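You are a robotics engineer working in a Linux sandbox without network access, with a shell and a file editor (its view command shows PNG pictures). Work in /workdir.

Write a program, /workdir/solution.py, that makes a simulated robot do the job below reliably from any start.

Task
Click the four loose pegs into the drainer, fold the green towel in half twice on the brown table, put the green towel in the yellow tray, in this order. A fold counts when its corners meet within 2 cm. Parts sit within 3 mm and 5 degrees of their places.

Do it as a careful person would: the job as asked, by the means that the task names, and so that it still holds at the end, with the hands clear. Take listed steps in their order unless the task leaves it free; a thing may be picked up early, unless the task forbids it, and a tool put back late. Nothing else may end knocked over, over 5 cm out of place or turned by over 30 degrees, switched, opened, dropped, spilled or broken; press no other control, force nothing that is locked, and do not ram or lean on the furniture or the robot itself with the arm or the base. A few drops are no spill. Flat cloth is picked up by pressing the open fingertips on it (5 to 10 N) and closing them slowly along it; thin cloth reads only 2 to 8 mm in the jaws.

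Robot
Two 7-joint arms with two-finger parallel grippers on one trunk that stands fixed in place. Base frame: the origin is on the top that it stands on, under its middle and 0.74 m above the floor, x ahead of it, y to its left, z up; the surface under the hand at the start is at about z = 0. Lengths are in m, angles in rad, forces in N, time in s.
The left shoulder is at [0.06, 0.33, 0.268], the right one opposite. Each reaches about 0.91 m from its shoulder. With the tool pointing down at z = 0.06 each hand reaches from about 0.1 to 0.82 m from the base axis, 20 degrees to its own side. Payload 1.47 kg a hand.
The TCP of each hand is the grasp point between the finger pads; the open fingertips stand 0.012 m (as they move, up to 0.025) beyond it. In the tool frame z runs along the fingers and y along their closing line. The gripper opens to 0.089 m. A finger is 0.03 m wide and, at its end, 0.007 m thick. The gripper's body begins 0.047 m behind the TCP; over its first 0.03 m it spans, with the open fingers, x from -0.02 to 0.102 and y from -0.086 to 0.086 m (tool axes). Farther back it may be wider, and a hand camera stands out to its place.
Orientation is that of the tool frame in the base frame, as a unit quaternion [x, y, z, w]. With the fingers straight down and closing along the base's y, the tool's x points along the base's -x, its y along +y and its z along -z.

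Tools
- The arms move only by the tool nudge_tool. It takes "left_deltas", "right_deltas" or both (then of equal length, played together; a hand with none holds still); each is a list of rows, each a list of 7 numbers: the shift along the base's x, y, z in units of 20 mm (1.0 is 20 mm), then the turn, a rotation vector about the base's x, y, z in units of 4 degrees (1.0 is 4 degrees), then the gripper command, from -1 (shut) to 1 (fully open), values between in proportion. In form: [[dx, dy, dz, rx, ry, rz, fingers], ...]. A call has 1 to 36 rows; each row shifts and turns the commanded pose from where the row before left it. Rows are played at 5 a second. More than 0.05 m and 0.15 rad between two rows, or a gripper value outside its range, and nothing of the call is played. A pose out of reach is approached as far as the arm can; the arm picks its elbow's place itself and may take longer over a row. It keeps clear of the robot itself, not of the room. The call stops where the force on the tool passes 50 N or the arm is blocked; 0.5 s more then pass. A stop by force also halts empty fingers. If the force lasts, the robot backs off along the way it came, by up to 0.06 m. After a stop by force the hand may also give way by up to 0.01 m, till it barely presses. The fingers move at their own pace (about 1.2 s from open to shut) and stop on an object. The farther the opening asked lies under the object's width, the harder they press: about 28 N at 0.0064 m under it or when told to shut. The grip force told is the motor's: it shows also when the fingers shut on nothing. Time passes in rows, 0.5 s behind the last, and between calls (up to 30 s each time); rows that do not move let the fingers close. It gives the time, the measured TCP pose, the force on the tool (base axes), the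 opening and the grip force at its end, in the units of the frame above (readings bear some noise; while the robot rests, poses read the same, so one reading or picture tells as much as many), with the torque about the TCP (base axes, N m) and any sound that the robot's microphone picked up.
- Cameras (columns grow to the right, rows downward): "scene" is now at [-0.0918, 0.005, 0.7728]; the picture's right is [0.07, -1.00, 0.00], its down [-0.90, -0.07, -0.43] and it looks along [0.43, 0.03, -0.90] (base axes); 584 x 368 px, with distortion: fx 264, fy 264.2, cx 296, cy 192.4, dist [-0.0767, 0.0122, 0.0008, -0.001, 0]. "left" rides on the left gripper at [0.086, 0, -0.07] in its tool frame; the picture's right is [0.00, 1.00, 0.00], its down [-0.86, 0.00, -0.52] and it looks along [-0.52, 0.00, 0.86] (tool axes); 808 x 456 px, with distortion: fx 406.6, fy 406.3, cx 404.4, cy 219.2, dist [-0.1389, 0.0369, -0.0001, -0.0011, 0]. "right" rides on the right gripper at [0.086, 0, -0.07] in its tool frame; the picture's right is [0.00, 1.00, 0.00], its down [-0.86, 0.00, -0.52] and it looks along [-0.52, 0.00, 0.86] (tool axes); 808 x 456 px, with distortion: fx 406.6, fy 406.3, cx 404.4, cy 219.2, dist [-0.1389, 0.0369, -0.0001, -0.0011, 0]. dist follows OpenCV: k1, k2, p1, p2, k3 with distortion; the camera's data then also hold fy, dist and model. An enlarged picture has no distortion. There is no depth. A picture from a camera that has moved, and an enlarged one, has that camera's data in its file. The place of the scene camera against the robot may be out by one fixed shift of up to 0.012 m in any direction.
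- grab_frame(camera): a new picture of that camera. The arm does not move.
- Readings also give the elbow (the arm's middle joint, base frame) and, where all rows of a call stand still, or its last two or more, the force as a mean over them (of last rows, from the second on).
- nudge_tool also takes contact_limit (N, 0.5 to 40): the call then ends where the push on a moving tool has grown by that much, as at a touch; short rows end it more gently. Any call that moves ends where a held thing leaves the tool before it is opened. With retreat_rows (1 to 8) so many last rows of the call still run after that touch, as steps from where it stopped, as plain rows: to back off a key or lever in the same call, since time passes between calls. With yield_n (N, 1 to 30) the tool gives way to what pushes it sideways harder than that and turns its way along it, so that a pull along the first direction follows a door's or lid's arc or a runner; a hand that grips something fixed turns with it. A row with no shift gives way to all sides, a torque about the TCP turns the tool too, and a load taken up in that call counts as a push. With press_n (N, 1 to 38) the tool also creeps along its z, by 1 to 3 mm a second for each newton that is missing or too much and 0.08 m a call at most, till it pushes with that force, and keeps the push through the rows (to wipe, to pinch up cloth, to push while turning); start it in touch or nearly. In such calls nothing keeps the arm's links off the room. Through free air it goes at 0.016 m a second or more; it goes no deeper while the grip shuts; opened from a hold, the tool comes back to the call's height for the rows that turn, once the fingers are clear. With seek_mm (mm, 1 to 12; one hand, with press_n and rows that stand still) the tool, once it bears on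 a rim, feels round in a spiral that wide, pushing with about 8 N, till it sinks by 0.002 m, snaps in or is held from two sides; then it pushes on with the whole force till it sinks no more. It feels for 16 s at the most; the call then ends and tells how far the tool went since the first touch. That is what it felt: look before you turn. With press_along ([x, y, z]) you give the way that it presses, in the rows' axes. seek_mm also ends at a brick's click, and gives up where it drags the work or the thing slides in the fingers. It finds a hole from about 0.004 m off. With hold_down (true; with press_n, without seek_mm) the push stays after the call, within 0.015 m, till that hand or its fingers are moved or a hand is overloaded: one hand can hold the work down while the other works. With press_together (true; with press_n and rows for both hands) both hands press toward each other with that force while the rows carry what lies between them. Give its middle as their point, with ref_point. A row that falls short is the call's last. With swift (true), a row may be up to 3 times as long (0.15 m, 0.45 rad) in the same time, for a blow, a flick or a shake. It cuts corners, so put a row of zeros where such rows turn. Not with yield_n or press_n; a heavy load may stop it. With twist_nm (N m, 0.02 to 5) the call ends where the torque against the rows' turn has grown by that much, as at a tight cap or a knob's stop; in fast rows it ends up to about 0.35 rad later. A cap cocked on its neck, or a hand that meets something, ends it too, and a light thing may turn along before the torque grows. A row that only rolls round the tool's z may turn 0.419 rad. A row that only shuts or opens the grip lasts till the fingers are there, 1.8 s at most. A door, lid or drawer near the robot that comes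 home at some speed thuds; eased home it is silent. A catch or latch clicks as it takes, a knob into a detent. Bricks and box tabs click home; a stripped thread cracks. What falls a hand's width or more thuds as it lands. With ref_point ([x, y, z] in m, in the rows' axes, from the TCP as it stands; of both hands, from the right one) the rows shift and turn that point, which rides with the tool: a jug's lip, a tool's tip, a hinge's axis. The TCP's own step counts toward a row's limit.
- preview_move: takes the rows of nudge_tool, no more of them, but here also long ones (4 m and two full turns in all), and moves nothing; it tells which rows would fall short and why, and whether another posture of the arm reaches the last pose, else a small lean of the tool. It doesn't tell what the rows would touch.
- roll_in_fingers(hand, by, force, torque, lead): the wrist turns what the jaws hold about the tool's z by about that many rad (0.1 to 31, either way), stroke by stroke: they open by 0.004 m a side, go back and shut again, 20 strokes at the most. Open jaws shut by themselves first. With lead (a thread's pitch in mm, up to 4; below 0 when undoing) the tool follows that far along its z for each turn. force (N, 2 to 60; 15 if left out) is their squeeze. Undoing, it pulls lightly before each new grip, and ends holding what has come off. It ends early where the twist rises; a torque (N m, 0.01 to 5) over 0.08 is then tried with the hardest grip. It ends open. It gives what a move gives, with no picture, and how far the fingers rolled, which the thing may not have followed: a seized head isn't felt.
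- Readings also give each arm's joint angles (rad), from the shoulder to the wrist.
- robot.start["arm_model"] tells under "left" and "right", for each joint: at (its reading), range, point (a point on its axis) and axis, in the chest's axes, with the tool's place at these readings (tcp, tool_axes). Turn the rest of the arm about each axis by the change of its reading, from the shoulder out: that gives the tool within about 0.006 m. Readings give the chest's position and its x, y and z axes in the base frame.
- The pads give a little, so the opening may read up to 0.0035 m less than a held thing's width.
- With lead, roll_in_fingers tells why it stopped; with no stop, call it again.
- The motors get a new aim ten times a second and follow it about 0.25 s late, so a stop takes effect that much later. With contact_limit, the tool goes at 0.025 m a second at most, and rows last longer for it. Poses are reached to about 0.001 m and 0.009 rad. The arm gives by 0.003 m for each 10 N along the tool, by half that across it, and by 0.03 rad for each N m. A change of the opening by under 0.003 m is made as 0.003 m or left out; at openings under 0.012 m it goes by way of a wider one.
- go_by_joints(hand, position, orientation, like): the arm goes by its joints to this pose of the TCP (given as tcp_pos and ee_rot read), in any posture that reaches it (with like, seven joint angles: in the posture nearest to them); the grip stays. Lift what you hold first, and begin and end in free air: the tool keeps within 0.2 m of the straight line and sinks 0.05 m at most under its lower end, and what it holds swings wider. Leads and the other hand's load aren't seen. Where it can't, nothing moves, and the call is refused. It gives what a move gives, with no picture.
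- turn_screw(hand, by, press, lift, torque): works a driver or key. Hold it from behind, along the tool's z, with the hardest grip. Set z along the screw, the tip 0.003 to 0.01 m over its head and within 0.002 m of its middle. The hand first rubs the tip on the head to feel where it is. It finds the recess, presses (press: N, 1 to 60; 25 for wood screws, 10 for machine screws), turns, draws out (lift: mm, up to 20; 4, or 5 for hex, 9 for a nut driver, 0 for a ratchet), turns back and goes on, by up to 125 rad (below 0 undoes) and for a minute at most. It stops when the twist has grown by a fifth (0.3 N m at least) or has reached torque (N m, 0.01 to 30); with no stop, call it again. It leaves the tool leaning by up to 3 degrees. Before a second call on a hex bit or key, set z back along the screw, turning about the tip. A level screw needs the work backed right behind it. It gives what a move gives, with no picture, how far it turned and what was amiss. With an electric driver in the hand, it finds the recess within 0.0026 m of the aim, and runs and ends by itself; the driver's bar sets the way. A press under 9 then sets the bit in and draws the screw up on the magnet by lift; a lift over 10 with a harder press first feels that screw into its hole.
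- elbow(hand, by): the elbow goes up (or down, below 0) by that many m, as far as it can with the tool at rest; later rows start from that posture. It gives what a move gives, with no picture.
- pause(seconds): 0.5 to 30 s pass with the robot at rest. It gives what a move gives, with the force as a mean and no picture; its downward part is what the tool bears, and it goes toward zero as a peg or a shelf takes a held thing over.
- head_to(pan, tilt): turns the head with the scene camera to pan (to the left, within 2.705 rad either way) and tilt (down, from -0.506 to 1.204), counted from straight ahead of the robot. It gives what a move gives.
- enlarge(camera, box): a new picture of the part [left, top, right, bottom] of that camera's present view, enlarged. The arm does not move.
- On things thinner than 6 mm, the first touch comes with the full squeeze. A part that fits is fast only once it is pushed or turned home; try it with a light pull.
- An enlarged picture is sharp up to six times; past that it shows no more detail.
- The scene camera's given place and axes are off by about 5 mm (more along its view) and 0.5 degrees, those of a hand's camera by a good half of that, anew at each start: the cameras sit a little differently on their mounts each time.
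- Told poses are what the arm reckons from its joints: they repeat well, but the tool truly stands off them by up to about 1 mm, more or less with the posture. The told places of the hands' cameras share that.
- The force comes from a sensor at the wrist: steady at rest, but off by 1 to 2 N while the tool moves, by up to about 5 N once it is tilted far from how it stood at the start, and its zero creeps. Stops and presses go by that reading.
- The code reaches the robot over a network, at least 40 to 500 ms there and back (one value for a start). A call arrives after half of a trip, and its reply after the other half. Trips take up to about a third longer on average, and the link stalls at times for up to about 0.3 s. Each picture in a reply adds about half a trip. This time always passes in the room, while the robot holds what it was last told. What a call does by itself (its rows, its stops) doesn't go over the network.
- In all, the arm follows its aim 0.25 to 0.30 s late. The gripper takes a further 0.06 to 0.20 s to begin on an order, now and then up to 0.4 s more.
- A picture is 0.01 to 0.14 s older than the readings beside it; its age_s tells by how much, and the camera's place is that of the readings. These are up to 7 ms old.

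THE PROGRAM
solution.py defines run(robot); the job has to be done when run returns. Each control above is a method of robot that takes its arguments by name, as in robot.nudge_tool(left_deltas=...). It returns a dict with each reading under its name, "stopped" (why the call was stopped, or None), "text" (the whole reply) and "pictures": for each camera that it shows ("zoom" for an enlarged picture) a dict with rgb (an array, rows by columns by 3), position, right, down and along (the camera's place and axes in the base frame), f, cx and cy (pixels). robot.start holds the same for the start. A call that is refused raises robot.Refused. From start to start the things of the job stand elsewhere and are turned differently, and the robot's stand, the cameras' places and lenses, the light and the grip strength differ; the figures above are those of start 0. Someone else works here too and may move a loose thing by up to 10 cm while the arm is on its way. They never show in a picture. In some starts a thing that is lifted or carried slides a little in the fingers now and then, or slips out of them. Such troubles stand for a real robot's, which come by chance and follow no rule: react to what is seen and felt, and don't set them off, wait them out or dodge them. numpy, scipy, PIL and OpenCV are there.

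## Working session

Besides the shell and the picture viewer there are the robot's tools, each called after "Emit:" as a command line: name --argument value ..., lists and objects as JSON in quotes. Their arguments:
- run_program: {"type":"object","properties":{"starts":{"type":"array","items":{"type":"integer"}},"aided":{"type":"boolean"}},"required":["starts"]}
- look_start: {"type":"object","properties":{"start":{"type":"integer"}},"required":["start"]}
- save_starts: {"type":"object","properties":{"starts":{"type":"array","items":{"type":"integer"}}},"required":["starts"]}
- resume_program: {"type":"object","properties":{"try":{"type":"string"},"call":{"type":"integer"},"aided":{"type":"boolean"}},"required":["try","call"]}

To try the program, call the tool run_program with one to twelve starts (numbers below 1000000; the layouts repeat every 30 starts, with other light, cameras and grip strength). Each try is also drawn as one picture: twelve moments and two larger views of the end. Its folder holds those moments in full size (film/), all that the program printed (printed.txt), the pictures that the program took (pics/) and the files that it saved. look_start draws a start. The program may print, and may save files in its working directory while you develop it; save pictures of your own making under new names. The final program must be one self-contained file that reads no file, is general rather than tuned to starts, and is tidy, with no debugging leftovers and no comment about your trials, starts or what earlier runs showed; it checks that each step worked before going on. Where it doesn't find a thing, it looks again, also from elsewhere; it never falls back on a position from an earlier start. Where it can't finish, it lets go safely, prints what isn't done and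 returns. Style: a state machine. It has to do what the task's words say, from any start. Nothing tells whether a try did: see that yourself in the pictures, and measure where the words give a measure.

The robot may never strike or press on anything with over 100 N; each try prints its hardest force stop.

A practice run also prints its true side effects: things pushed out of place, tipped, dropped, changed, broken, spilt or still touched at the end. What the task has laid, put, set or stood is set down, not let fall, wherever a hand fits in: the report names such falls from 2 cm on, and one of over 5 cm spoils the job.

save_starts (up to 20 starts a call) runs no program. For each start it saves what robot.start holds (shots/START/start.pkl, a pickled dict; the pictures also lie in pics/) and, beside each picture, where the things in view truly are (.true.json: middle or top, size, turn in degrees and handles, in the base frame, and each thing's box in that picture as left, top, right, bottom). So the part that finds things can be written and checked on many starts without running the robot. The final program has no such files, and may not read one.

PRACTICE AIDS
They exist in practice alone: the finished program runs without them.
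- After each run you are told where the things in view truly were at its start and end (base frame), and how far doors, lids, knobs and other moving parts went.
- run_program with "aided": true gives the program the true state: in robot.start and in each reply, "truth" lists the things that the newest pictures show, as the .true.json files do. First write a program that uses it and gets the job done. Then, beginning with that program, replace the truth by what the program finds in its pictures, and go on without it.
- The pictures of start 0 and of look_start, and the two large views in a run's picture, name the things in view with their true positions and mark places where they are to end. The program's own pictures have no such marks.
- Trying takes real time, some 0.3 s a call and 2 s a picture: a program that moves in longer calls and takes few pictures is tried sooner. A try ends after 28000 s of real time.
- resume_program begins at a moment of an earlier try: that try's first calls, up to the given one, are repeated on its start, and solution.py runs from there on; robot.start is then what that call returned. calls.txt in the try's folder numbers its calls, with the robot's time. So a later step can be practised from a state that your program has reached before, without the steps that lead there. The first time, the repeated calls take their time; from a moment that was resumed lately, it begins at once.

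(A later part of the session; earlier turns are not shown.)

```bash
cd /workdir; cat src/65_fold.py src/90_run.py dev/x_cloth.py dev/rec.py
```

```text
# ---------------------------------------------------------------- the job: folding the towel
LAID_Z = 0.036
# From a hanging fold's touch-down to its place: the share of the way that is left, and the share of the height.
TRAILING = ((1.0, 1.0), (0.72, 0.82), (0.42, 0.52), (0.15, 0.16), (0.0, 0.0))
OVERHANG = 0.023            # the once folded towel's end is laid this far over the tray's rim, to be taken by its faces
END_GRIP = 0.05             # where that end is taken, from its corners
END_OPENING, END_LEAN = 0.036, np.radians(47)
PACKET_OPENING, PACKET_DEPTH, PACKET_LEAN = 0.05, 0.011, np.radians(6)


def trailing(end, back, hang, drag):
    """Places for a hand that lays what hangs from it down behind itself."""
    run, top = hang - TIPS + drag, hang + 0.004
    return [at(end + run * back, top + 0.04), *(at(end + left * run * back, LAID_Z + high * (top - LAID_Z))
                                                for left, high in TRAILING)]


def pad_at(place, az, lean, toward, opening):
    """The pose that has the tip of the lower pad at that place, the fingers slanting toward a direction."""
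    back, upper = at(-np.sin(lean) * toward, np.cos(lean)), at(np.cos(lean) * toward, np.sin(lean))
    reach = np.interp(opening, (0.0, 0.045, MAX_OPENING), (TIPS, 0.0215, 0.012))
    return Pose(place + reach * back + opening / 2 * upper, az, lean * toward)


class Folder(Spreader):
    """The states that fold the towel twice and lay it in the tray."""

    def __init__(self, robot):
        super().__init__(robot)
        self.regrips = 0

    def look_down(self, hand, xy, az, z=0.002):
        above = easy(hand, at(xy, 0.17), az)
        self.arms.go(hand, *self.route(hand, above), above, opening=ASTRIDE)
        return self.close_look(hand, xy, 0.2, z)

    def end_ridges(self, hand, edge):
        """On the towel's short edge at a hand's side: the ridge near the far corner and the one halfway, or None."""
        inward, along = -SIDE[hand] * direction(edge.yaw), across(direction(edge.yaw))
        corner = edge.centre - edge.size[0] / 2 * inward
        cloth = self.look_down(hand, corner + 0.09 * along, heading(inward))
        corner = corner + (cloth.edge(corner, inward, along, (0.03, 0.08)) + FRINGE) * along
        if np.isnan(corner).any():
            return None, None

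        def ridge(run):
            inside = cloth.edge(corner, along, inward, (run - 0.02, run + 0.02), 0.035) + HEM_INSIDE
            return None if np.isnan(inside) else Ridge(corner + run * along + inside * inward, heading(inward), True)

        stripe = cloth.stripe(corner + 0.01 * inward, along, inward, TOWEL[1] / 2 - 0.025, TOWEL[1] / 2 + 0.02)
        runs = np.arange(0.03, 0.3, 0.002)
        depth = runs[np.argmin(cloth.profile(cloth.mask, corner, along, inward, runs, (0.04, 0.06, 0.08)) > 0.5)]
        note("end", hand, corner, "stripe", stripe, "depth", depth)
        flat = abs(stripe - TOWEL[1] / 2) < 0.011 and depth > 0.19
        return ridge(HEM_ALONG), ridge(stripe_side(TOWEL[1] / 2, stripe)) if flat else None

    def nip_ends(self, ridges):
        """Pinches a ridge at each short edge; tells whether the hands had room for it."""
        poses = {hand: ridge and Pose(at(ridge.xy, TIPS), ridge.az) for hand, ridge in ridges.items()}
        if not all(pose and self.hand_fits(hand, pose.p[:2], pose.az, ASTRIDE) for hand, pose in poses.items()):
            return False
        if not self.nip(poses):
            raise Setback("the towel's edges could not be pinched")
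        self.facing = dict.fromkeys(HANDS, True)
        return True

    def size_up(self):
        """Looks at how the towel lies, and takes it accordingly."""
        self.park(*HANDS)
        edge = self.overview(whole_table=True).far_edge()
        note("edge", tuple(edge))
        if abs(edge.size[0] - TOWEL[0]) < 0.03 and edge.size[1] > 0.25:
            self.slide_tray(self.tray_aside)
            hems, halves = ({hand: end[k] for hand, end in zip(HANDS, ends)}
                            for ends in [[self.end_ridges(hand, edge) for hand in HANDS]] for k in (0, 1))
            if not (FORCE_REGRIP and not self.regrips) and self.nip_ends(halves):
                return self.fold_once
            self.regrips += 1
            if self.regrips % 4 and self.nip_ends(hems):
                return self.open_up
        return self.take_corner

    def fold_once(self):
        """Lifts the towel by its middle line and trails it down double, one end on the tray's rim."""
        arms, side = self.arms, SIDE[self.tray_hand]
        half = np.array([0.0, self.span() / 2, 0.0])
        self.together({hand: easy(hand, at(arms.place(hand), 0.17), arms.pose(hand).az) for hand in HANDS}, step=0.015)
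        arms.look("left")
        rim = self.tray.centre[1] - side * TRAY_SIZE[0] / 2
        end, back = np.array([self.far - 0.15, rim + side * (OVERHANG - HEM_INSIDE - half[1])]), direction(0.0)
        way = [{hand: easy(hand, place + SIDE[hand] * half + (hand == self.tray_hand) * 0.018 * UP, -SIDE[hand] * np.pi / 2)
                for hand in HANDS} for place in trailing(end, back, TOWEL[1] / 2 + 0.013, 0.05)]
        self.together(way[0], step=0.02)
        self.check_holds(*HANDS)
        arms.look("scene")
        self.together(*way[1:], step=0.012)
        arms.ease_fingers(dict.fromkeys(HANDS, back), np.linspace(0.005, 0.054, 8))
        return self.fold_twice

    def lying_box(self, size, slack):
        """The rectangle round the folded towel, which must be of that size."""
        self.park(*HANDS)
        box = self.overview().box()
        note("box", tuple(box))
        if np.any(np.abs(box.size - 2 * FRINGE - size) > slack):
            raise Setback("the towel did not fold as it should")
        return box

    def strip_end(self, hand, strip, inward, z):
        """The place on an end of the once folded towel that lies END_GRIP from its corners."""
        along = across(direction(strip.yaw))
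        corner = strip.centre - strip.size[0] / 2 * inward - strip.size[1] / 2 * along
        cloth = self.look_down(hand, corner + END_GRIP * along + 0.02 * inward, heading(-along), z)
        corner = corner + (cloth.edge(corner, inward, along, (0.01, 0.05)) + FRINGE + END_GRIP) * along
        place = corner + (cloth.edge(corner, along, inward, (-0.04, 0.015), 0.035) + FRINGE) * inward
        note("strip end", hand, place)
        if np.isnan(place).any():
            raise Setback("the folded towel's end was not found")
        return place

    def fold_twice(self):
        """Takes the end that overhangs the tray's rim by its faces and turns it over on to the other end."""
        arms, hand = self.arms, self.tray_hand
        strip = self.lying_box(TOWEL * (1, 0.5), (0.025, 0.02))
        toward = -SIDE[hand] * direction(strip.yaw)
        goal = self.strip_end(hand, strip, -toward, 0.003)
        end = self.strip_end(hand, strip, toward, TRAY_RIM + 0.003)
        toward = unit(goal - end)
        az = heading(SIDE[hand] * across(toward))
        runs = np.arange(-0.05, 0.06, 0.0005)
        overhang = runs[self.tray.outside(end + runs[:, None] * toward) < 0].max(initial=-1.0)
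        note("overhang", overhang)
        if not 0.004 < overhang < 0.03:
            raise Setback("the towel's end does not lie on the tray's rim")
        start = end + (overhang - 0.006) * toward
        arms.go(hand, *(pad_at(at(start - 0.03 * toward, z), az, END_LEAN, toward, END_OPENING) for z in (0.08, 0.012)),
                step=0.025, opening=END_OPENING)
        arms.go(hand, pad_at(at(start, 0.012), az, END_LEAN, toward, END_OPENING), step=0.008)
        arms.look(hand)
        arms.steer(hand, [(pad_at(at(start + 0.006 * share ** 3 * toward, 0.012 + 0.014 * share), az, END_LEAN, toward, width), width)
                          for share, width in zip(np.linspace(0, 1, 9)[1:], np.linspace(END_OPENING, GENTLE, 9)[1:])])
        arms.grip({hand: 0.0})
        note("end held", arms.opening(hand))
        arms.look(hand); note_truth(arms)
        self.check_holds(hand)
        last = np.radians(P["end_lean"])
        stop = goal - (0.024 - 0.013 * np.sin(last)) * toward
        way = [pad_at(at(start + share * (stop - start), z), az, lean, toward, 0.003) for share, z, lean in
               ((0.05, 0.065, 0.8 * END_LEAN), (0.2, 0.115, 0.5 * END_LEAN), (0.4, 0.14, 0.0), (0.55, 0.135, -0.3 * last),
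                (0.8, 0.08, -0.8 * last), (1.0, 0.012 + 0.013 * np.cos(last), -last))]
        arms.go(hand, *way, step=0.015)
        arms.look(hand); note_truth(arms)
        self.check_holds(hand)
        arms.grip({hand: 0.014})
        arms.go(hand, arms.shifted(hand, at(0.03 * toward, 0.0)), arms.shifted(hand, at(0.04 * toward, 0.03)), step=0.008)
        arms.look(hand); note_truth(arms)
        return self.carry

    def carry(self):
        """Takes the folded towel by its last fold and draws it over the rim into the tray."""
        arms, hand = self.arms, self.tray_hand
        packet = self.lying_box(TOWEL / 2, (0.025, 0.025))
        self.slide_tray(self.tray_aside)
        back = -SIDE[hand] * direction(packet.yaw)
        fold, az = packet.centre - packet.size[0] / 2 * back, packet.yaw - np.pi / 2
        inside = self.look_down(hand, fold, az).edge(fold, across(back), back, (-0.02, 0.02)) + PACKET_DEPTH
        if np.isnan(inside) or not self.nip({hand: Pose(at(fold + inside * back, TIPS), az, PACKET_LEAN * back)}, PACKET_OPENING):
            raise Setback("the folded towel could not be pinched")
        arms.look(hand); note_truth(arms)
        ahead, lean = direction(self.tray.yaw), np.radians(P["drag_lean"])
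        ahead = ahead * np.sign(ahead @ -back)
        places = [(arms.place(hand)[:2] - 0.02 * back, 0.02, 0.5), *((self.tray.centre + run * ahead, z, 1.0) for run, z in
                                                                      ((-0.17, 0.042), (-0.07, 0.042), (0.068, 0.02)))]
        arms.go(hand, *(pad_at(at(xy, z), az, share * lean, -ahead, 0.004) for xy, z, share in places), step=0.012)
        arms.look(hand); note_truth(arms)
        self.check_holds(hand)
        arms.ease_fingers({hand: -ahead}, np.linspace(0.005, 0.026, 4))
        arms.go(hand, arms.shifted(hand, at(0.008 * ahead, 0.015)), arms.shifted(hand, at(0.02 * ahead, 0.07)), step=0.01)
        self.park(hand)
        self.look_down(hand, self.tray.centre, radial(hand, self.tray.centre))
        note_truth(arms)
        return self.tidy_up

    def tidy_up(self):
        self.slide_tray(self.tray_home)
        self.park(*HANDS)
        self.overview(whole_table=True)
        return None

    def put_down(self):
        """After a setback: lays down the towel if it is held, and lets go."""
        for hand in HANDS:
            self.firm_up(hand)
        holding = [hand for hand in HANDS if self.holds(hand)]
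        if len(holding) == 2:
            self.trail(min(self.span(), 0.34))
        elif holding:
            self.holder = holding[0]
            self.let_go(OTHER[self.holder])
            self.hang_up()
            self.arms.go(self.holder, *(self.in_lane(self.holder, *point) for point in
                                        ((-0.07, 0.31), (0.17, 0.11), (0.18, 0.06))), step=0.03)
        self.let_go(*HANDS)
        return self.size_up
# ---------------------------------------------------------------- the state machine
class Job(PegWorker):
    setbacks = 0

    def again(self, state, why):
        note("AGAIN", why)
        self.setbacks += 1
        return state if self.setbacks < 4 else None

    def pegs_done(self):
        print("pegs done")
        return None

    def work(self, state):
        while state:
            note("state", state.__name__)
            try:
                state = state()
            except Setback as setback:
                print("setback:", setback)
                note("SETBACK", setback)
                self.setbacks += 1
                if self.arms.opening(self.hand or "left") > 0.005 and self.arms.asked[self.hand or "left"] == 0 or self.setbacks > 1:
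                    return
                self.arms.go(self.hand, self.arms.pose(self.hand)._replace(p=at(self.arms.place(self.hand), CARRY_Z)))
                state = self.survey


def run(robot):
    job = Job(robot)
    job.work(job.begin)
import time as _tm, traceback, base64; _t0=_tm.time()
RESUME=None; FORCE_REGRIP=False; P=dict(end_lean=30,drag_lean=35)
def _plain(v): return ('Box',tuple(v)) if isinstance(v,Box) else v
class Dev(Job,Folder):
    n=0
    def pegs_done(self): return self.make_room
    def dump(self,state):
        d={k:_plain(v) for k,v in self.__dict__.items() if k not in('arms','head_view')}
        with open('states.pkl','ab') as f: _pk.dump(dict(call=_n[2],state=state.__name__,job=d,mount=self.arms.mount,asked=dict(self.arms.asked)),f)
    def restore(self):
        s=_pk.loads(base64.b64decode(RESUME[min(RESUME,key=lambda t:abs(t-self.arms.reading['t']))])); _n[2]=s['call']
        self.__dict__.update({k:Box(*v[1]) if isinstance(v,tuple) and v[0]=='Box' else v for k,v in s['job'].items()})
        self.arms.mount,self.arms.asked=s['mount'],s['asked']; self.n=0
        self.arms.call('pause',seconds=.5); self.head_view=self.arms.look('scene'); return getattr(self,s['state'])
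    def go_on(self,state):
        t0=_n[1]
        while state:
            note('state',state.__name__,int(_tm.time()-_t0)); self.dump(state)
            try: state=state()
            except Setback as s:
                note('SETBACK',s); self.arms.look('scene'); note_truth(self.arms); self.n+=1
                if self.n>3 or self.far is None or state.__name__ in STOP_AT: return
                state=self.put_down
            except Exception: note(traceback.format_exc()); return
            if _n[1]-t0>LIMIT and state and state.__name__ not in('fold_once','fold_twice','carry','tidy_up'): return
    def survey(self):
        nxt=super().survey()
        return self.make_room if self.table.centre[0]>.25 and SKIP_FLIPPED_PEGS else nxt
SKIP_FLIPPED_PEGS=True; LIMIT=420; STOP_AT=('make_room','carry','tidy_up','fold_twice')
def run(robot):
    rng=np.random.default_rng(int(robot.start['pictures']['scene']['rgb'].sum()) if not RESUME else 0)
    if not RESUME: P.update(end_lean=rng.choice([10,25,40]),drag_lean=rng.choice([0,20,40])); note('P',P)
    j=Dev(robot); j.go_on(j.restore() if RESUME else j.begin)
# development recorder: note() log + every view pickled
import pickle as _pk, os as _os
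_log=open('log.txt','w'); _n=[0,0.0,0]
def _fmt(x):
    if isinstance(x,(float,np.floating)): return f'{x:.4g}'
    if isinstance(x,np.ndarray): return np.array2string(x,precision=4,suppress_small=True,separator=',',max_line_width=999).replace(' ','').replace('\n','')
    if isinstance(x,(tuple,list)): return '('+' '.join(_fmt(y) for y in x)+')'
    if isinstance(x,dict): return '{'+' '.join(f'{k}:{_fmt(y)}' for k,y in x.items())+'}'
    return str(x)
def note(*a): print(f'c{_n[2]} t{_n[1]:.0f} v{_n[0]}',*map(_fmt,a),file=_log,flush=True)
_call=Arms.call
def _rec_call(self,control,**kw):
    _n[2]+=1
    r=_call(self,control,**kw); _n[1]=r.get('t',_n[1])
    if r.get('heard') and control!='x': note('heard',r['heard'])
    if r.get('stopped') and 'as much as' not in r['stopped']: note('stopped',r['stopped'])
    if control in('grab_frame','enlarge'):
        _n[0]+=1; cam=kw['camera']; pic=dict(list(r['pictures'].values())[0]); pic['rgb']=cv2.imencode('.jpg',np.ascontiguousarray(pic['rgb']),[cv2.IMWRITE_JPEG_QUALITY,97,cv2.IMWRITE_JPEG_SAMPLING_FACTOR,cv2.IMWRITE_JPEG_SAMPLING_FACTOR_444])[1]
        with open('views.pkl','ab') as f: _pk.dump(dict(n=_n[0],call=_n[2],cam=cam,zoom=control=='enlarge',pic=pic,mount=self.mount.get(cam),tcp={h:self.place(h) for h in HANDS},pose={h:tuple(self.pose(h)) for h in HANDS},w={h:self.opening(h) for h in HANDS},truth=r.get('truth')),f)
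    return r
Arms.call=_rec_call
def own_corners(arms):
    return _last.get('own')
_last={}
_call2=Arms.call
def _truth_call(self,control,**kw):
    r=_call2(self,control,**kw)
    for t in r.get('truth') or []:
        if 'own_corners' in t and control in('grab_frame','enlarge'): _last['own']=np.array(t['own_corners']); _last['t']=t
    return r
Arms.call=_truth_call
def note_truth(arms):
    if 'own' in _last: note('  TRUTH',_last['own'],'open',_last['t'].get('lies_open'),'top',_last['t'].get('top_z'),'tcp',[arms.place(h) for h in HANDS])
def true_near(corner):
    if corner is None or 'own' not in _last: return ''
    d=np.linalg.norm(_last['own'][:,:2]-corner.tip,axis=1); return f'true#{d.argmin()} {d.min()*1000:.0f}mm z{_last["own"][d.argmin(),2]:.3f}'
import time as _tm; _t0=_tm.time()
```

```bash
cd /workdir; cat src/30_things.py src/55_pegs.py
```

```text
# ---------------------------------------------------------------- finding the rigid things
TABLE_SIZE = np.array([0.69, 1.29])
TRAY_SIZE, TRAY_RIM, TRAY_FLOOR = np.array([0.26, 0.20]), 0.022, 0.004
PLATE_SIZE, PLATE_TOP, RACK_SIZE = np.array([0.17, 0.115]), 0.012, np.array([0.135, 0.08])
SOCKETS = np.array([(x, y) for x in (-0.056, 0.0, 0.056) for y in (-0.0288, 0.0288)])
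SOCKET_RIM, SOCKET_RADIUS = 0.0315, 0.0095
BLOCK_SIZE, BLOCK_TOP = np.array([0.09, 0.09]), 0.02
SLOTS = np.array(list(itertools.product((-0.025, 0.025), repeat=2)))
PEG_LENGTH, PEG_STUB, COLLAR_RADIUS = 0.095, 0.014, 0.009
ROOM = ((-0.15, -0.95), (0.72, 0.95))


class Box(namedtuple("Box", "centre yaw size")):
    """A rectangle on the table."""

    def place(self, local):
        return self.centre + np.asarray(local) @ np.array([direction(self.yaw), across(direction(self.yaw))])

    def local(self, xy):
        return (np.asarray(xy)[..., :2] - self.centre) @ np.array([direction(self.yaw), across(direction(self.yaw))]).T

    def outside(self, xy):
        """How far points lie outside it; below zero inside."""
        over = np.abs(self.local(xy)) - self.size / 2
        return np.linalg.norm(np.maximum(over, 0), axis=-1) + np.minimum(over.max(-1), 0)


def placed(poses, points, tangents):
    """An outline given in a thing's own axes, at each of many poses (x, y, yaw)."""
    turns = Rotation.from_rotvec(poses[:, 2:] * UP).as_matrix().transpose(0, 2, 1)
    return points @ turns + at(poses[:, None, :2], 0.0), tangents @ turns


def box_outline(size, z, count):
    shares = np.linspace(-0.42, 0.42, count)
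    ways = [(side * np.eye(2)[k], np.eye(2)[1 - k]) for k in (0, 1) for side in (-0.5, 0.5)]
    return (np.array([at((out + share * way) * size, z) for out, way in ways for share in shares]),
            np.array([at(way, 0.0) for _, way in ways for _ in shares]))


def ring_outline(radius, z, count=12):
    spokes = direction(np.arange(count) * 2 * np.pi / count)
    return at(radius * spokes, z), at(across(spokes), 0.0)


def joined(outlines):
    return tuple(np.concatenate(part, -2) for part in zip(*outlines))


def outline_score(views, outline):
    return lambda poses: np.mean([view.edge_match(*placed(poses, *outline)).mean(-1) for view in views], 0)


def blueness(view):
    red, green, blue = view.colours
    return np.clip(((blue - (red + green) / 2) / (blue + red + 25) - 0.15) / 0.2, 0, 1)


def yellowness(view):
    red, green, blue = view.colours
    hue = (green - blue) / (np.abs(red - blue) + 5)
    return np.clip((hue - 0.6) / 0.1, 0, 1) * (hue < 1.15) * np.clip((green - blue - 45) / 30, 0, 1)


def evidence(views, measure, grid, z):
    return np.max([view.sample(measure(view), grid.level(z)) for view in views], 0)


def best_match(values, grid, pattern, yaws):
    """The pose (x, y, yaw) at which a pattern, a function of a thing's own x and y, best matches a map."""
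    reach = Grid((-0.2, -0.2), (0.2, 0.2), grid.step)
    found = []
    for yaw in yaws:
        kernel = pattern(Box(reach.xy.mean((0, 1)), yaw, None).local(reach.xy)).astype(np.float32)
        scores = cv2.filter2D(values, -1, kernel / kernel[kernel > 0].sum(), borderType=cv2.BORDER_CONSTANT)
        _, score, _, cell = cv2.minMaxLoc(scores)
        found.append((score, *grid.place(cell), yaw))
    return np.array(max(found)[1:]), max(found)[0]


def woodness(view):
    red, green, blue = view.colours
    return ((red > 1.15 * green) & (green > 1.05 * blue) & (red > 60)).astype(np.float32)


def find_table(views):
    """The table's outline: edges with wood on their inner side."""
    outline, within = box_outline(TABLE_SIZE, 0.0, 40), box_outline(TABLE_SIZE - 0.03, 0.0, 40)
    centre = np.zeros(3)
    for axis, low, high in ((1, -0.45, 0.45), (0, 0.0, 0.38), (1, -0.45, 0.45)):
        trials = np.tile(centre, (int((high - low) / 0.0015), 1))
        trials[:, axis] = np.linspace(low, high, len(trials))
        centre = trials[np.argmax(sum((view.edge_match(*placed(trials, *outline))
                                       * view.sample(woodness(view), placed(trials, *within)[0])).mean(-1)
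                                      for view in views))]
    return Box(centre[:2], 0.0, TABLE_SIZE)


def find_tray(views, table):
    grid = Grid(*ROOM, 0.005)
    yellow = evidence(views, yellowness, grid, 0.012) * (table.outside(grid.xy) < 0.02)

    def pattern(xy):
        outside = Box(np.zeros(2), 0.0, TRAY_SIZE).outside(xy)
        return (outside < 0) - 1.0 * ((outside > 0.005) & (outside < 0.03))

    pose, score = best_match(yellow, grid, pattern, np.radians(np.arange(0, 180, 4)))
    if score < 0.4:
        return None
    pose, _ = climb(outline_score(views, box_outline(TRAY_SIZE, TRAY_RIM, 12)), pose, (0.002, 0.002, 0.02), 2, 3)
    return Box(pose[:2], pose[2], TRAY_SIZE)


def socket_outline(middle=(0.0, 0.0)):
    points, tangents = joined([ring_outline(SOCKET_RADIUS, SOCKET_RIM), ring_outline(0.0052, SOCKET_RIM - 0.0015, 8),
                               ring_outline(SOCKET_RADIUS, PLATE_TOP, 8)])
    return points + at(middle, 0.0), tangents


def find_drainer(views, table):
    grid = Grid(*ROOM, 0.0025)
    blue = evidence(views, blueness, grid, 0.022) * (table.outside(grid.xy) < 0)

    def pattern(xy):
        nearest = np.linalg.norm(xy[..., None, :] - SOCKETS, axis=-1).min(-1)
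        return (nearest < 0.008) - 0.3 * ((nearest > 0.022) & (nearest < 0.03))

    pose, score = best_match(blue, grid, pattern, np.radians(np.arange(0, 180, 5)))
    if score < 0.3:
        return None
    return max((fit_drainer(views, Box(pose[:2] + step * direction(pose[2]), pose[2], PLATE_SIZE))
                for step in np.unique(SOCKETS[:, 0])), key=lambda found: found[1])[0]


def fit_drainer(views, near):
    """The drainer where it lies within a few mm of near, and how well it shows."""
    outline = joined([box_outline(PLATE_SIZE, PLATE_TOP, 16)] + [socket_outline(middle) for middle in SOCKETS])
    pose, score = climb(outline_score(views, outline), (*near.centre, near.yaw), (0.0015, 0.0015, 0.02), 3, 3)
    return Box(pose[:2], pose[2], PLATE_SIZE), score


def fit_socket(view, near):
    """The middle of an empty socket that lies within a few mm of near, and how well it shows."""
    score = outline_score([view], socket_outline())
    return climb(lambda xy: score(at(xy, 0.0)), near, (0.0006, 0.0006), 3, 8)


def peg_match(view, feet, axes=UP):
    """How well the view shows pegs with their collars' undersides at feet and their shafts along axes."""
    feet, axes = (part[..., None, :] for part in np.broadcast_arrays(feet, axes))
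    side = unit(np.cross(axes, view.position - feet))
    front = np.cross(side, axes)

    def arc(height, radius, half, count):
        angles = np.radians(np.linspace(-half, half, count))[:, None]
        return (feet + height * axes + radius * (np.cos(angles) * front + np.sin(angles) * side),
                np.cos(angles) * side - np.sin(angles) * front)

    heights = np.linspace(0.018, 0.088, 7)[:, None]
    shaft = [(feet + heights * axes + sign * (0.0066 - 0.009 * heights) * side, axes + 0 * heights) for sign in (-1, 1)]
    parts = shaft + [arc(PEG_LENGTH - 0.001, -0.0056, 105, 8), arc(0.004, COLLAR_RADIUS, 100, 6),
                     arc(0.0, COLLAR_RADIUS, 60, 4)]
    return view.edge_match(*joined(parts)).mean(-1)


def fit_peg(views, near, z, reach=0.004):
    """The place of an upright peg with its collar at height z, within reach of near, and how well it shows."""
    return climb(lambda xy: np.mean([peg_match(view, at(xy, z)) for view in views], 0), near,
                 (0.0008, 0.0008), 3, int(reach / 0.0008))


def find_block(view, table, drainer):
    """The peg block, the pegs in it (the clearest first) and how well it shows; bright peg tops lead to it."""
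    grid = Grid(*ROOM, 0.0015)
    top = view.sample(np.log(view.colours[2] + 20), grid.level(BLOCK_TOP + PEG_LENGTH), np.nan)
    spots = np.nan_to_num(cv2.GaussianBlur(top, (0, 0), 2) - cv2.GaussianBlur(top, (0, 0), 4.5))
    spots *= (table.outside(grid.xy) < 0) & (drainer.outside(grid.xy) > 0.01)
    leads = sorted((fit_peg([view], xy, BLOCK_TOP, 0.003) for xy in grid.place(peaks(spots, 5, 60))),
                   key=lambda lead: -lead[1])[:8]
    if not leads:
        return None, [], 0.0
    rim = outline_score([view], box_outline(BLOCK_SIZE, BLOCK_TOP, 10))
    hole, hole_run = ring_outline(0.0058, 0.0)

    def slots(poses):
        places = placed(poses, at(SLOTS, BLOCK_TOP), at(SLOTS, 0.0))[0]
        return peg_match(view, places), view.edge_match(places[..., None, :] + hole, hole_run).mean(-1)

    def score(poses):
        return 0.4 * rim(poses) + 0.6 * np.maximum(*slots(poses)).mean(-1)

    yaws = np.radians(np.arange(0, 360, 2.0))
    trials = np.concatenate([at(xy - np.linalg.norm(SLOTS[0]) * direction(yaws + np.pi / 4), yaws) for xy, _ in leads])
    pose, quality = climb(score, trials[score(trials).argmax()], (0.001, 0.001, 0.02), 3)
    block = Box(pose[:2], pose[2], BLOCK_SIZE)
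    filled, empty = (part[0] for part in slots(pose[None]))
    return block, [block.place(SLOTS[k]) for k in np.argsort(-filled) if filled[k] > max(empty[k], 0.15)], quality


def socket_freeness(views, middle):
    """From 0 to 1: how much of a socket's blue rim, which a peg's collar would cover, the best view shows."""
    rim = ring_outline(0.0055, SOCKET_RIM)[0] + at(middle, 0.0)
    return max(view.sample(blueness(view), rim).mean() for view in views)
# ---------------------------------------------------------------- the job: the pegs
PEG_GRIP = 0.092            # TCP above the collar's underside: the top is held, the hand clears other pegs
CARRY_Z, PEG_OPENING = 0.26, 0.03
PEG_LEANS, PEG_TURNS = np.radians([-15, -7, 0]), np.radians([0, 25, -25, 50, -50, 75, -75, 100, -100])


class PegWorker(Worker):
    """The states that take the pegs from the block and click them into the drainer."""

    def __init__(self, robot):
        super().__init__(robot)
        self.free_sockets = None
        self.hand, self.lean, self.turn = None, PEG_LEANS[0], 0.0

    def over(self, xy, z, outward=0.0):
        """The peg hand above a place; with no turn its camera is on the far side from the arm's base."""
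        az = radial(self.hand, xy) + self.turn
        return Pose(at(xy + outward * direction(az), z), az, self.lean * direction(az))

    def choose_attitude(self, way, leans=None, turns=PEG_TURNS):
        """Sets the first lean and turn with which the hand can go the way."""
        for self.turn, self.lean in itertools.product(turns, [self.lean] if leans is None else leans):
            poses = way()
            if self.arms.reachable({self.hand: swing(self.hand, self.arms.pose(self.hand), poses[0]) + poses[1:]}):
                return poses
        raise Setback("the hand cannot get there")

    def view_from_above(self, xy, z, outward, leans=None, **options):
        self.arms.swing_to(self.hand, *self.choose_attitude(lambda: [self.over(xy, z, outward)], leans), **options)

    def survey(self):
        views = self.survey_things()
        block, pegs, quality = max((find_block(view, self.table, self.drainer) for view in views),
                                   key=lambda found: found[2])
        if quality < 0.25 or not pegs:
            raise Setback("no peg was found")
        self.block = block
        self.hand = min(HANDS, key=lambda hand: max(distance(BASE[hand], box.centre) for box in (block, self.drainer)))
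        return self.fetch_peg if self.free_sockets is not None else self.count_sockets

    def count_sockets(self):
        views = []
        for outward in (0.10, 0.05):
            self.view_from_above(self.drainer.centre, CARRY_Z, outward, PEG_LEANS, opening=MAX_OPENING)
            views.append(self.calibrated_look(self.hand))
        self.follow_drainer(views)
        freeness = [socket_freeness(views, middle) for middle in self.drainer.place(SOCKETS)]
        note("freeness", np.round(freeness, 2))
        self.free_sockets = [k for k, value in enumerate(freeness) if value > 0.5]
        return self.fetch_peg

    def follow_drainer(self, views):
        """Finds the drainer afresh in close pictures; it may have been moved."""
        drainer, score = fit_drainer(views, self.drainer)
        note("drainer", score, drainer.centre - self.drainer.centre)
        if score < 0.2:
            drainer = find_drainer(views, self.table) or find_drainer([self.arms.look("scene")], self.table)
        if drainer is None:
            raise Setback("the drainer was not found")
        self.note_drainer(drainer)

    def fetch_peg(self):
        arms, hand = self.arms, self.hand
        if not self.free_sockets:
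            return self.pegs_done
        self.view_from_above(self.block.centre, 0.21, 0.04, PEG_LEANS, opening=MAX_OPENING)
        block, pegs, quality = find_block(arms.look(hand), self.table, self.drainer)
        note("block", quality, len(pegs))
        if quality < 0.25 or not pegs:
            raise Setback("the block is no longer where it was")
        self.block, peg = block, pegs[0]
        nearest = min(distance(socket, BASE[hand]) for socket in self.drainer.place(SOCKETS[self.free_sockets]))
        arms.asked[hand] = PEG_OPENING
        self.choose_attitude(lambda: [self.over(peg, z) for z in (0.165, BLOCK_TOP + PEG_GRIP - 0.012, CARRY_Z)],
                             PEG_LEANS[:1] if nearest < 0.19 else PEG_LEANS)
        arms.go(hand, self.over(peg, 0.165), step=0.02)
        peg, score = fit_peg([arms.look(hand)], peg, BLOCK_TOP)
        note("peg", peg, score, np.degrees(self.lean))
        if score < 0.25:
            return self.again(self.fetch_peg, "the peg is no longer where it was")
        if arms.go(hand, self.over(peg, 0.15), self.over(peg, BLOCK_TOP + PEG_GRIP), contact_limit=6):
            raise Setback("the fingers met something above the peg")
        arms.grip({hand: 0.0})
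        if not self.holds_peg():
            raise Setback("the fingers missed the peg")
        arms.go(hand, self.over(peg, 0.14), step=0.012)
        arms.go(hand, self.over(peg, CARRY_Z), step=0.03)
        return self.seat_peg

    def holds_peg(self):
        return 0.008 < self.arms.opening(self.hand) < 0.016

    def seat_peg(self):
        arms, hand = self.arms, self.hand
        self.view_from_above(self.drainer.centre, CARRY_Z, 0.07, step=0.035)
        self.follow_drainer([arms.look(hand)])
        socket = self.drainer.place(SOCKETS[self.free_sockets[0]])
        others = np.delete(self.drainer.place(SOCKETS), self.free_sockets, 0) - socket
        sights = direction(radial(hand, socket) + PEG_TURNS)
        hidden = np.any((sights @ others.T > 0) & (sights @ others.T < 0.085) & (np.abs(across(sights) @ others.T) < 0.02), 1)
        way = self.choose_attitude(lambda: [self.over(socket, z) for z in (CARRY_Z, 0.165, 0.112)],
                                   turns=PEG_TURNS[~hidden])
        arms.go(hand, *way[:2], step=0.03)
        if not self.holds_peg():
            raise Setback("the peg slipped out")
        view = arms.look(hand)
        socket, score = fit_socket(view, socket)
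        tcp = arms.place(hand)
        (hang,), _ = climb(lambda hangs: peg_match(view, tcp - hangs * UP), (PEG_GRIP + 0.01,), (0.001,), 3, 15)
        seated = SOCKET_RIM + hang
        note("socket", socket, score, "held", hang, np.degrees(self.turn))
        if score < 0.25:
            arms.go(hand, self.over(tcp[:2], CARRY_Z))
            return self.again(self.seat_peg, "the socket is no longer where it was")
        arms.go(hand, self.over(socket, 0.16), self.over(socket, seated), contact_limit=4)
        arms.heard = ""
        arms.press(hand, 8, 5)
        note("first", arms.place(hand) - at(socket, seated), arms.heard)
        if arms.place(hand)[2] > seated + 0.01:
            arms.press(hand, 10, 4, seek_mm=6)
            socket = arms.place(hand)[:2]
            note("seek", arms.place(hand) - at(socket, seated), arms.heard, arms.reading["text"][:200])
        shifted = np.zeros(2)
        for force in (17, 24, 30):
            if "snap" in arms.heard:
                break
            drift = socket - arms.place(hand)[:2]
            arms.press(hand, force, 7, drift)
            shifted += drift
            note("press", force, arms.place(hand) - at(socket, seated), arms.heard)
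        clicked = "snap" in arms.heard
        arms.press(hand, 1.5, 5, -shifted)
        note("relief", arms.place(hand) - at(socket, seated), arms.force(hand))
        if not clicked:
            raise Setback("the peg did not click")
        self.free_sockets.pop(0)
        arms.grip({hand: PEG_OPENING})
        arms.go(hand, arms.shifted(hand, 0.09 * UP), step=0.03)
        return self.fetch_peg
```

```bash
cd /workdir; python dev/sq.py 050; cat dev/res.py dev/tr.py dev/vw.py dev/sq.py dev/build.py
```

```text
150 room SZ C n w10.6 T n w1.5 O s354 !the_towel_slipped_out! put_down SZ C n w3.4 T h w3.0 O s333 SZ C n w3.0 T n w6.5 O s290 E n w0.0 n w7.6
154 room SZ C n w3.6 T h w1.2 h h w2.4 O s318 E h T h w3.6 O s323 E h w2.4 O s309 E T n w2.4 O s342 E h w2.4 O s298 E h w2.4 O s398 E T n w2.9 O s352 E h T n w3.6 O s325
155 room SZ C n w2.4 T h w2.4 O s371 SZ w1.5/2.4 O s342 SZ w2.4/2.4 O s352 SZ w2.4/2.7 fold_once fold_twice !the_towel_did_not_fold!
156 room SZ C n w6.7 T h w2.4 O s362 SZ C none h w2.4 T !the_towel's_tail_could_not! put_down SZ C n w2.4 T n w4.0 O s347
158 room SZ C n w3.6 T h !the_towel's_tail_could_not! put_down SZ C h w2.8 T n w2.8 O s348 E h w2.4 O s370 E h w3.2 O s352 E h w2.4
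160 room SZ C n w4.5 T !the_towel's_tail_could_not! put_down SZ C none n w6.3 T !the_towel's_tail_could_not! put_down SZ C n w3.3 T !the_towel's_tail_could_not! put_down SZ C n w2.4 T !the_towel's_tail_could_not!
163 room SZ C n w6.4 T n w2.4 O s360 E h w2.4 O s322 SZ C h w2.4 T n w2.8 O s392 E T n w2.4 O s376 E h w2.4 O s305 E h w2.4 O s400 E T n w2.0 O s394 E h w2.4 O s323 SZ w2.0/0.0 !the_towel's_edges_could_not! put_down
164 room SZ C n !stopped_in_row_17_(left! put_down SZ C n n w2.6 T n w2.6 O s339 E h w2.6 O s310 E h w2.6 O s406 E T n w2.6
165 room SZ C n w2.9 T h w2.4 O s332 E h w2.4 O s354 SZ w2.4/2.4 O s353 SZ w2.4/2.4 fold_once fold_twice !the_towel_did_not_fold!
166 room SZ C n w4.3 T n w2.4 O s325 E h w2.4 O s316 SZ !stopped_in_row_11_(left! put_down SZ !stopped_in_row_3_(left! put_down SZ !stopped_in_row_3_(left! put_down SZ !stopped_in_row_3_(left!
169 room SZ C n w2.3 T h w2.3 O s369 E h w2.3 O s339 SZ C h w0.0 h w2.3 T h h w2.3 O s363 SZ w2.3/2.3
179 room SZ C n w4.1 T n w3.5 O s324 E h w2.4 O s325 SZ w0.0/2.4 !the_towel's_edges_could_not! put_down SZ C n w3.5 T h w3.2 O s383 E h w2.4 O s341 E h w2.4 O s400 E T n w2.4 O s351 E h w2.4 O s312 SZ C n w6.5
# res.py RUN_startS:STATE[:k] ... : appends the job's states to solution.py (picked by the robot's time); prints the calls to resume from
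import sys,pickle,base64,re
R={}
for a in sys.argv[1:]:
    run,state,*k=a.split(':'); S=[]
    with open(f'/workdir/runs/{run}/states.pkl','rb') as f:
        while True:
            try: S.append(pickle.load(f))
            except EOFError: break
    s=[s for s in S if s['state']==state][int(k[0]) if k else -1]
    t=[int(m[1]) for l in open(f'/workdir/runs/{run}/log.txt') for m in [re.match(rf'c{s["call"]} t(\d+) ',l)] if m][-1]
    R[t]=base64.b64encode(pickle.dumps(s)); print(run,'call',s['call'],'t',t)
open('/workdir/solution.py','a').write(f'\nRESUME={R!r}\n')
# tr.py RUN : compact log; true corners as offsets (mm) when they are gathered
import re,glob,sys,numpy as np,itertools
def spread(C): return max(np.linalg.norm(a-b) for a,b in itertools.combinations(C,2))
a=lambda v:'('+' '.join(f'{x:.0f}' for x in v)+')'
for f in sorted(glob.glob(f'/workdir/runs/{sys.argv[1]}*/log.txt')):
    print(f.split('/')[-2]); on=len(sys.argv)<3
    for l in open(f):
        p=l.split()
        if len(p)>4 and p[3]=='state' and len(sys.argv)>2: on=p[4] in sys.argv[2:]
        if not on: continue
        if len(p)>4 and p[3]=='TRUTH':
            C=np.array(eval(p[4]))*1000
            if spread(C)<90: print(' ',p[2],'  T4',*(a(c-[*C[:,:2].mean(0),0]) for c in C),f'3D {spread(C):.0f} xy {spread(C[:,:2]):.0f} top {float(p[8])*1000:.0f} at',a(C.mean(0)[:2]))
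            elif np.linalg.norm(C[0]-C[1])<90: print(' ',p[2],'  T2 0-1',a(C[0]-C[1]),'3-2',a(C[3]-C[2]),'z',a(C[:,2]),'at',a(C[0,:2]),a(C[3,:2]))
            else: print(' ',p[2],'  T',*(a(c) for c in C))
        else: print(' ',(l.strip() if len(p)>3 and p[3]=='state' else ' '.join(p[2:]))[:170])
# vw.py cols width run:n,n,n run:n ...  -> view/a.png  (true corners marked when known)
from sv import *; from mont import *
ns=load_src(); ims=[];lab=[]; w=int(sys.argv[2])
for a in sys.argv[3:]:
    run,ns_=a.split(':'); R=recs(run); idx=[]
    for n in ns_.split(','): idx+=list(range(int(n.split('-')[0]),int(n.split('-')[-1])+1))
    for n in idx:
        if n in R:
            im=R[n]['pic']['rgb'][:,:,::-1].copy(); k=w/im.shape[1]; im=cv2.resize(im,(w,int(k*im.shape[0])),interpolation=cv2.INTER_AREA)
            for t in R[n].get('truth') or []:
                if 'own_corners' in t:
                    for i,p in enumerate(view_of(ns,R[n]).project(np.array(t['own_corners']))*k):
                        if abs(p).max()<3000: p=tuple(int(v) for v in p); cv2.circle(im,p,3,(0,0,255),-1); cv2.putText(im,str(i),(p[0]+4,p[1]),0,.45,(255,255,255),1)
            ims.append(im); lab.append(f"{run.split('start')[-1]}:{n} {R[n]['cam']}")
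cv2.imwrite('/workdir/view/a.png',mont(ims,int(sys.argv[1]),lab))
# sq.py RUN: one line of states per try
import re,glob,sys
for f in sorted(glob.glob(f'/workdir/runs/{sys.argv[1]}*/log.txt')):
    out=[]; on=False
    for l in open(f):
        p=l.split()
        if len(p)<5: continue
        if p[3]=='state':
            on|=p[4] in('make_room','size_up','take_corner')
            if on: out.append(dict(make_room='room',size_up='SZ',take_corner='C',take_tail='T',open_up='O',take_ear='E').get(p[4],p[4])+(f'[{p[2]}]' if len(sys.argv)>2 else ''))
        elif p[3]=='SETBACK': out.append('!'+'_'.join(p[4:9])+'!')
        elif on and p[3]=='nipped': out.append('w'+'/'.join(f'{float(x)*1000:.1f}' for x in re.search(r' w \((.*?)\)',l)[1].split()))
        elif on and p[3]=='corner': out.append('h' if 'True)' in l else 'n' if 'False)' in l else 'none')
        elif on and p[3]=='stretch': out.append(f's{float(p[4])*1000:.0f}')
        elif 'Traceback' in l: out.append('CRASH')
    print(f.split('/')[-2][9:],' '.join(out))
import glob,sys,os
# build.py [extra files...] : concatenates src/*.py (+ extras) into solution.py ; --only N keeps files with prefix < N
args=sys.argv[1:]; lim=100; out='/workdir/solution.py'
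if args and args[0]=='--only': lim=int(args[1]); args=args[2:]
if args and args[0]=='--out': out=args[1]; args=args[2:]
fs=[f for f in sorted(glob.glob('/workdir/src/*.py')) if int(os.path.basename(f)[:2])<lim]+args
open(out,'w').write('\n\n'.join(open(f).read().rstrip('\n')+'\n' for f in fs))
```

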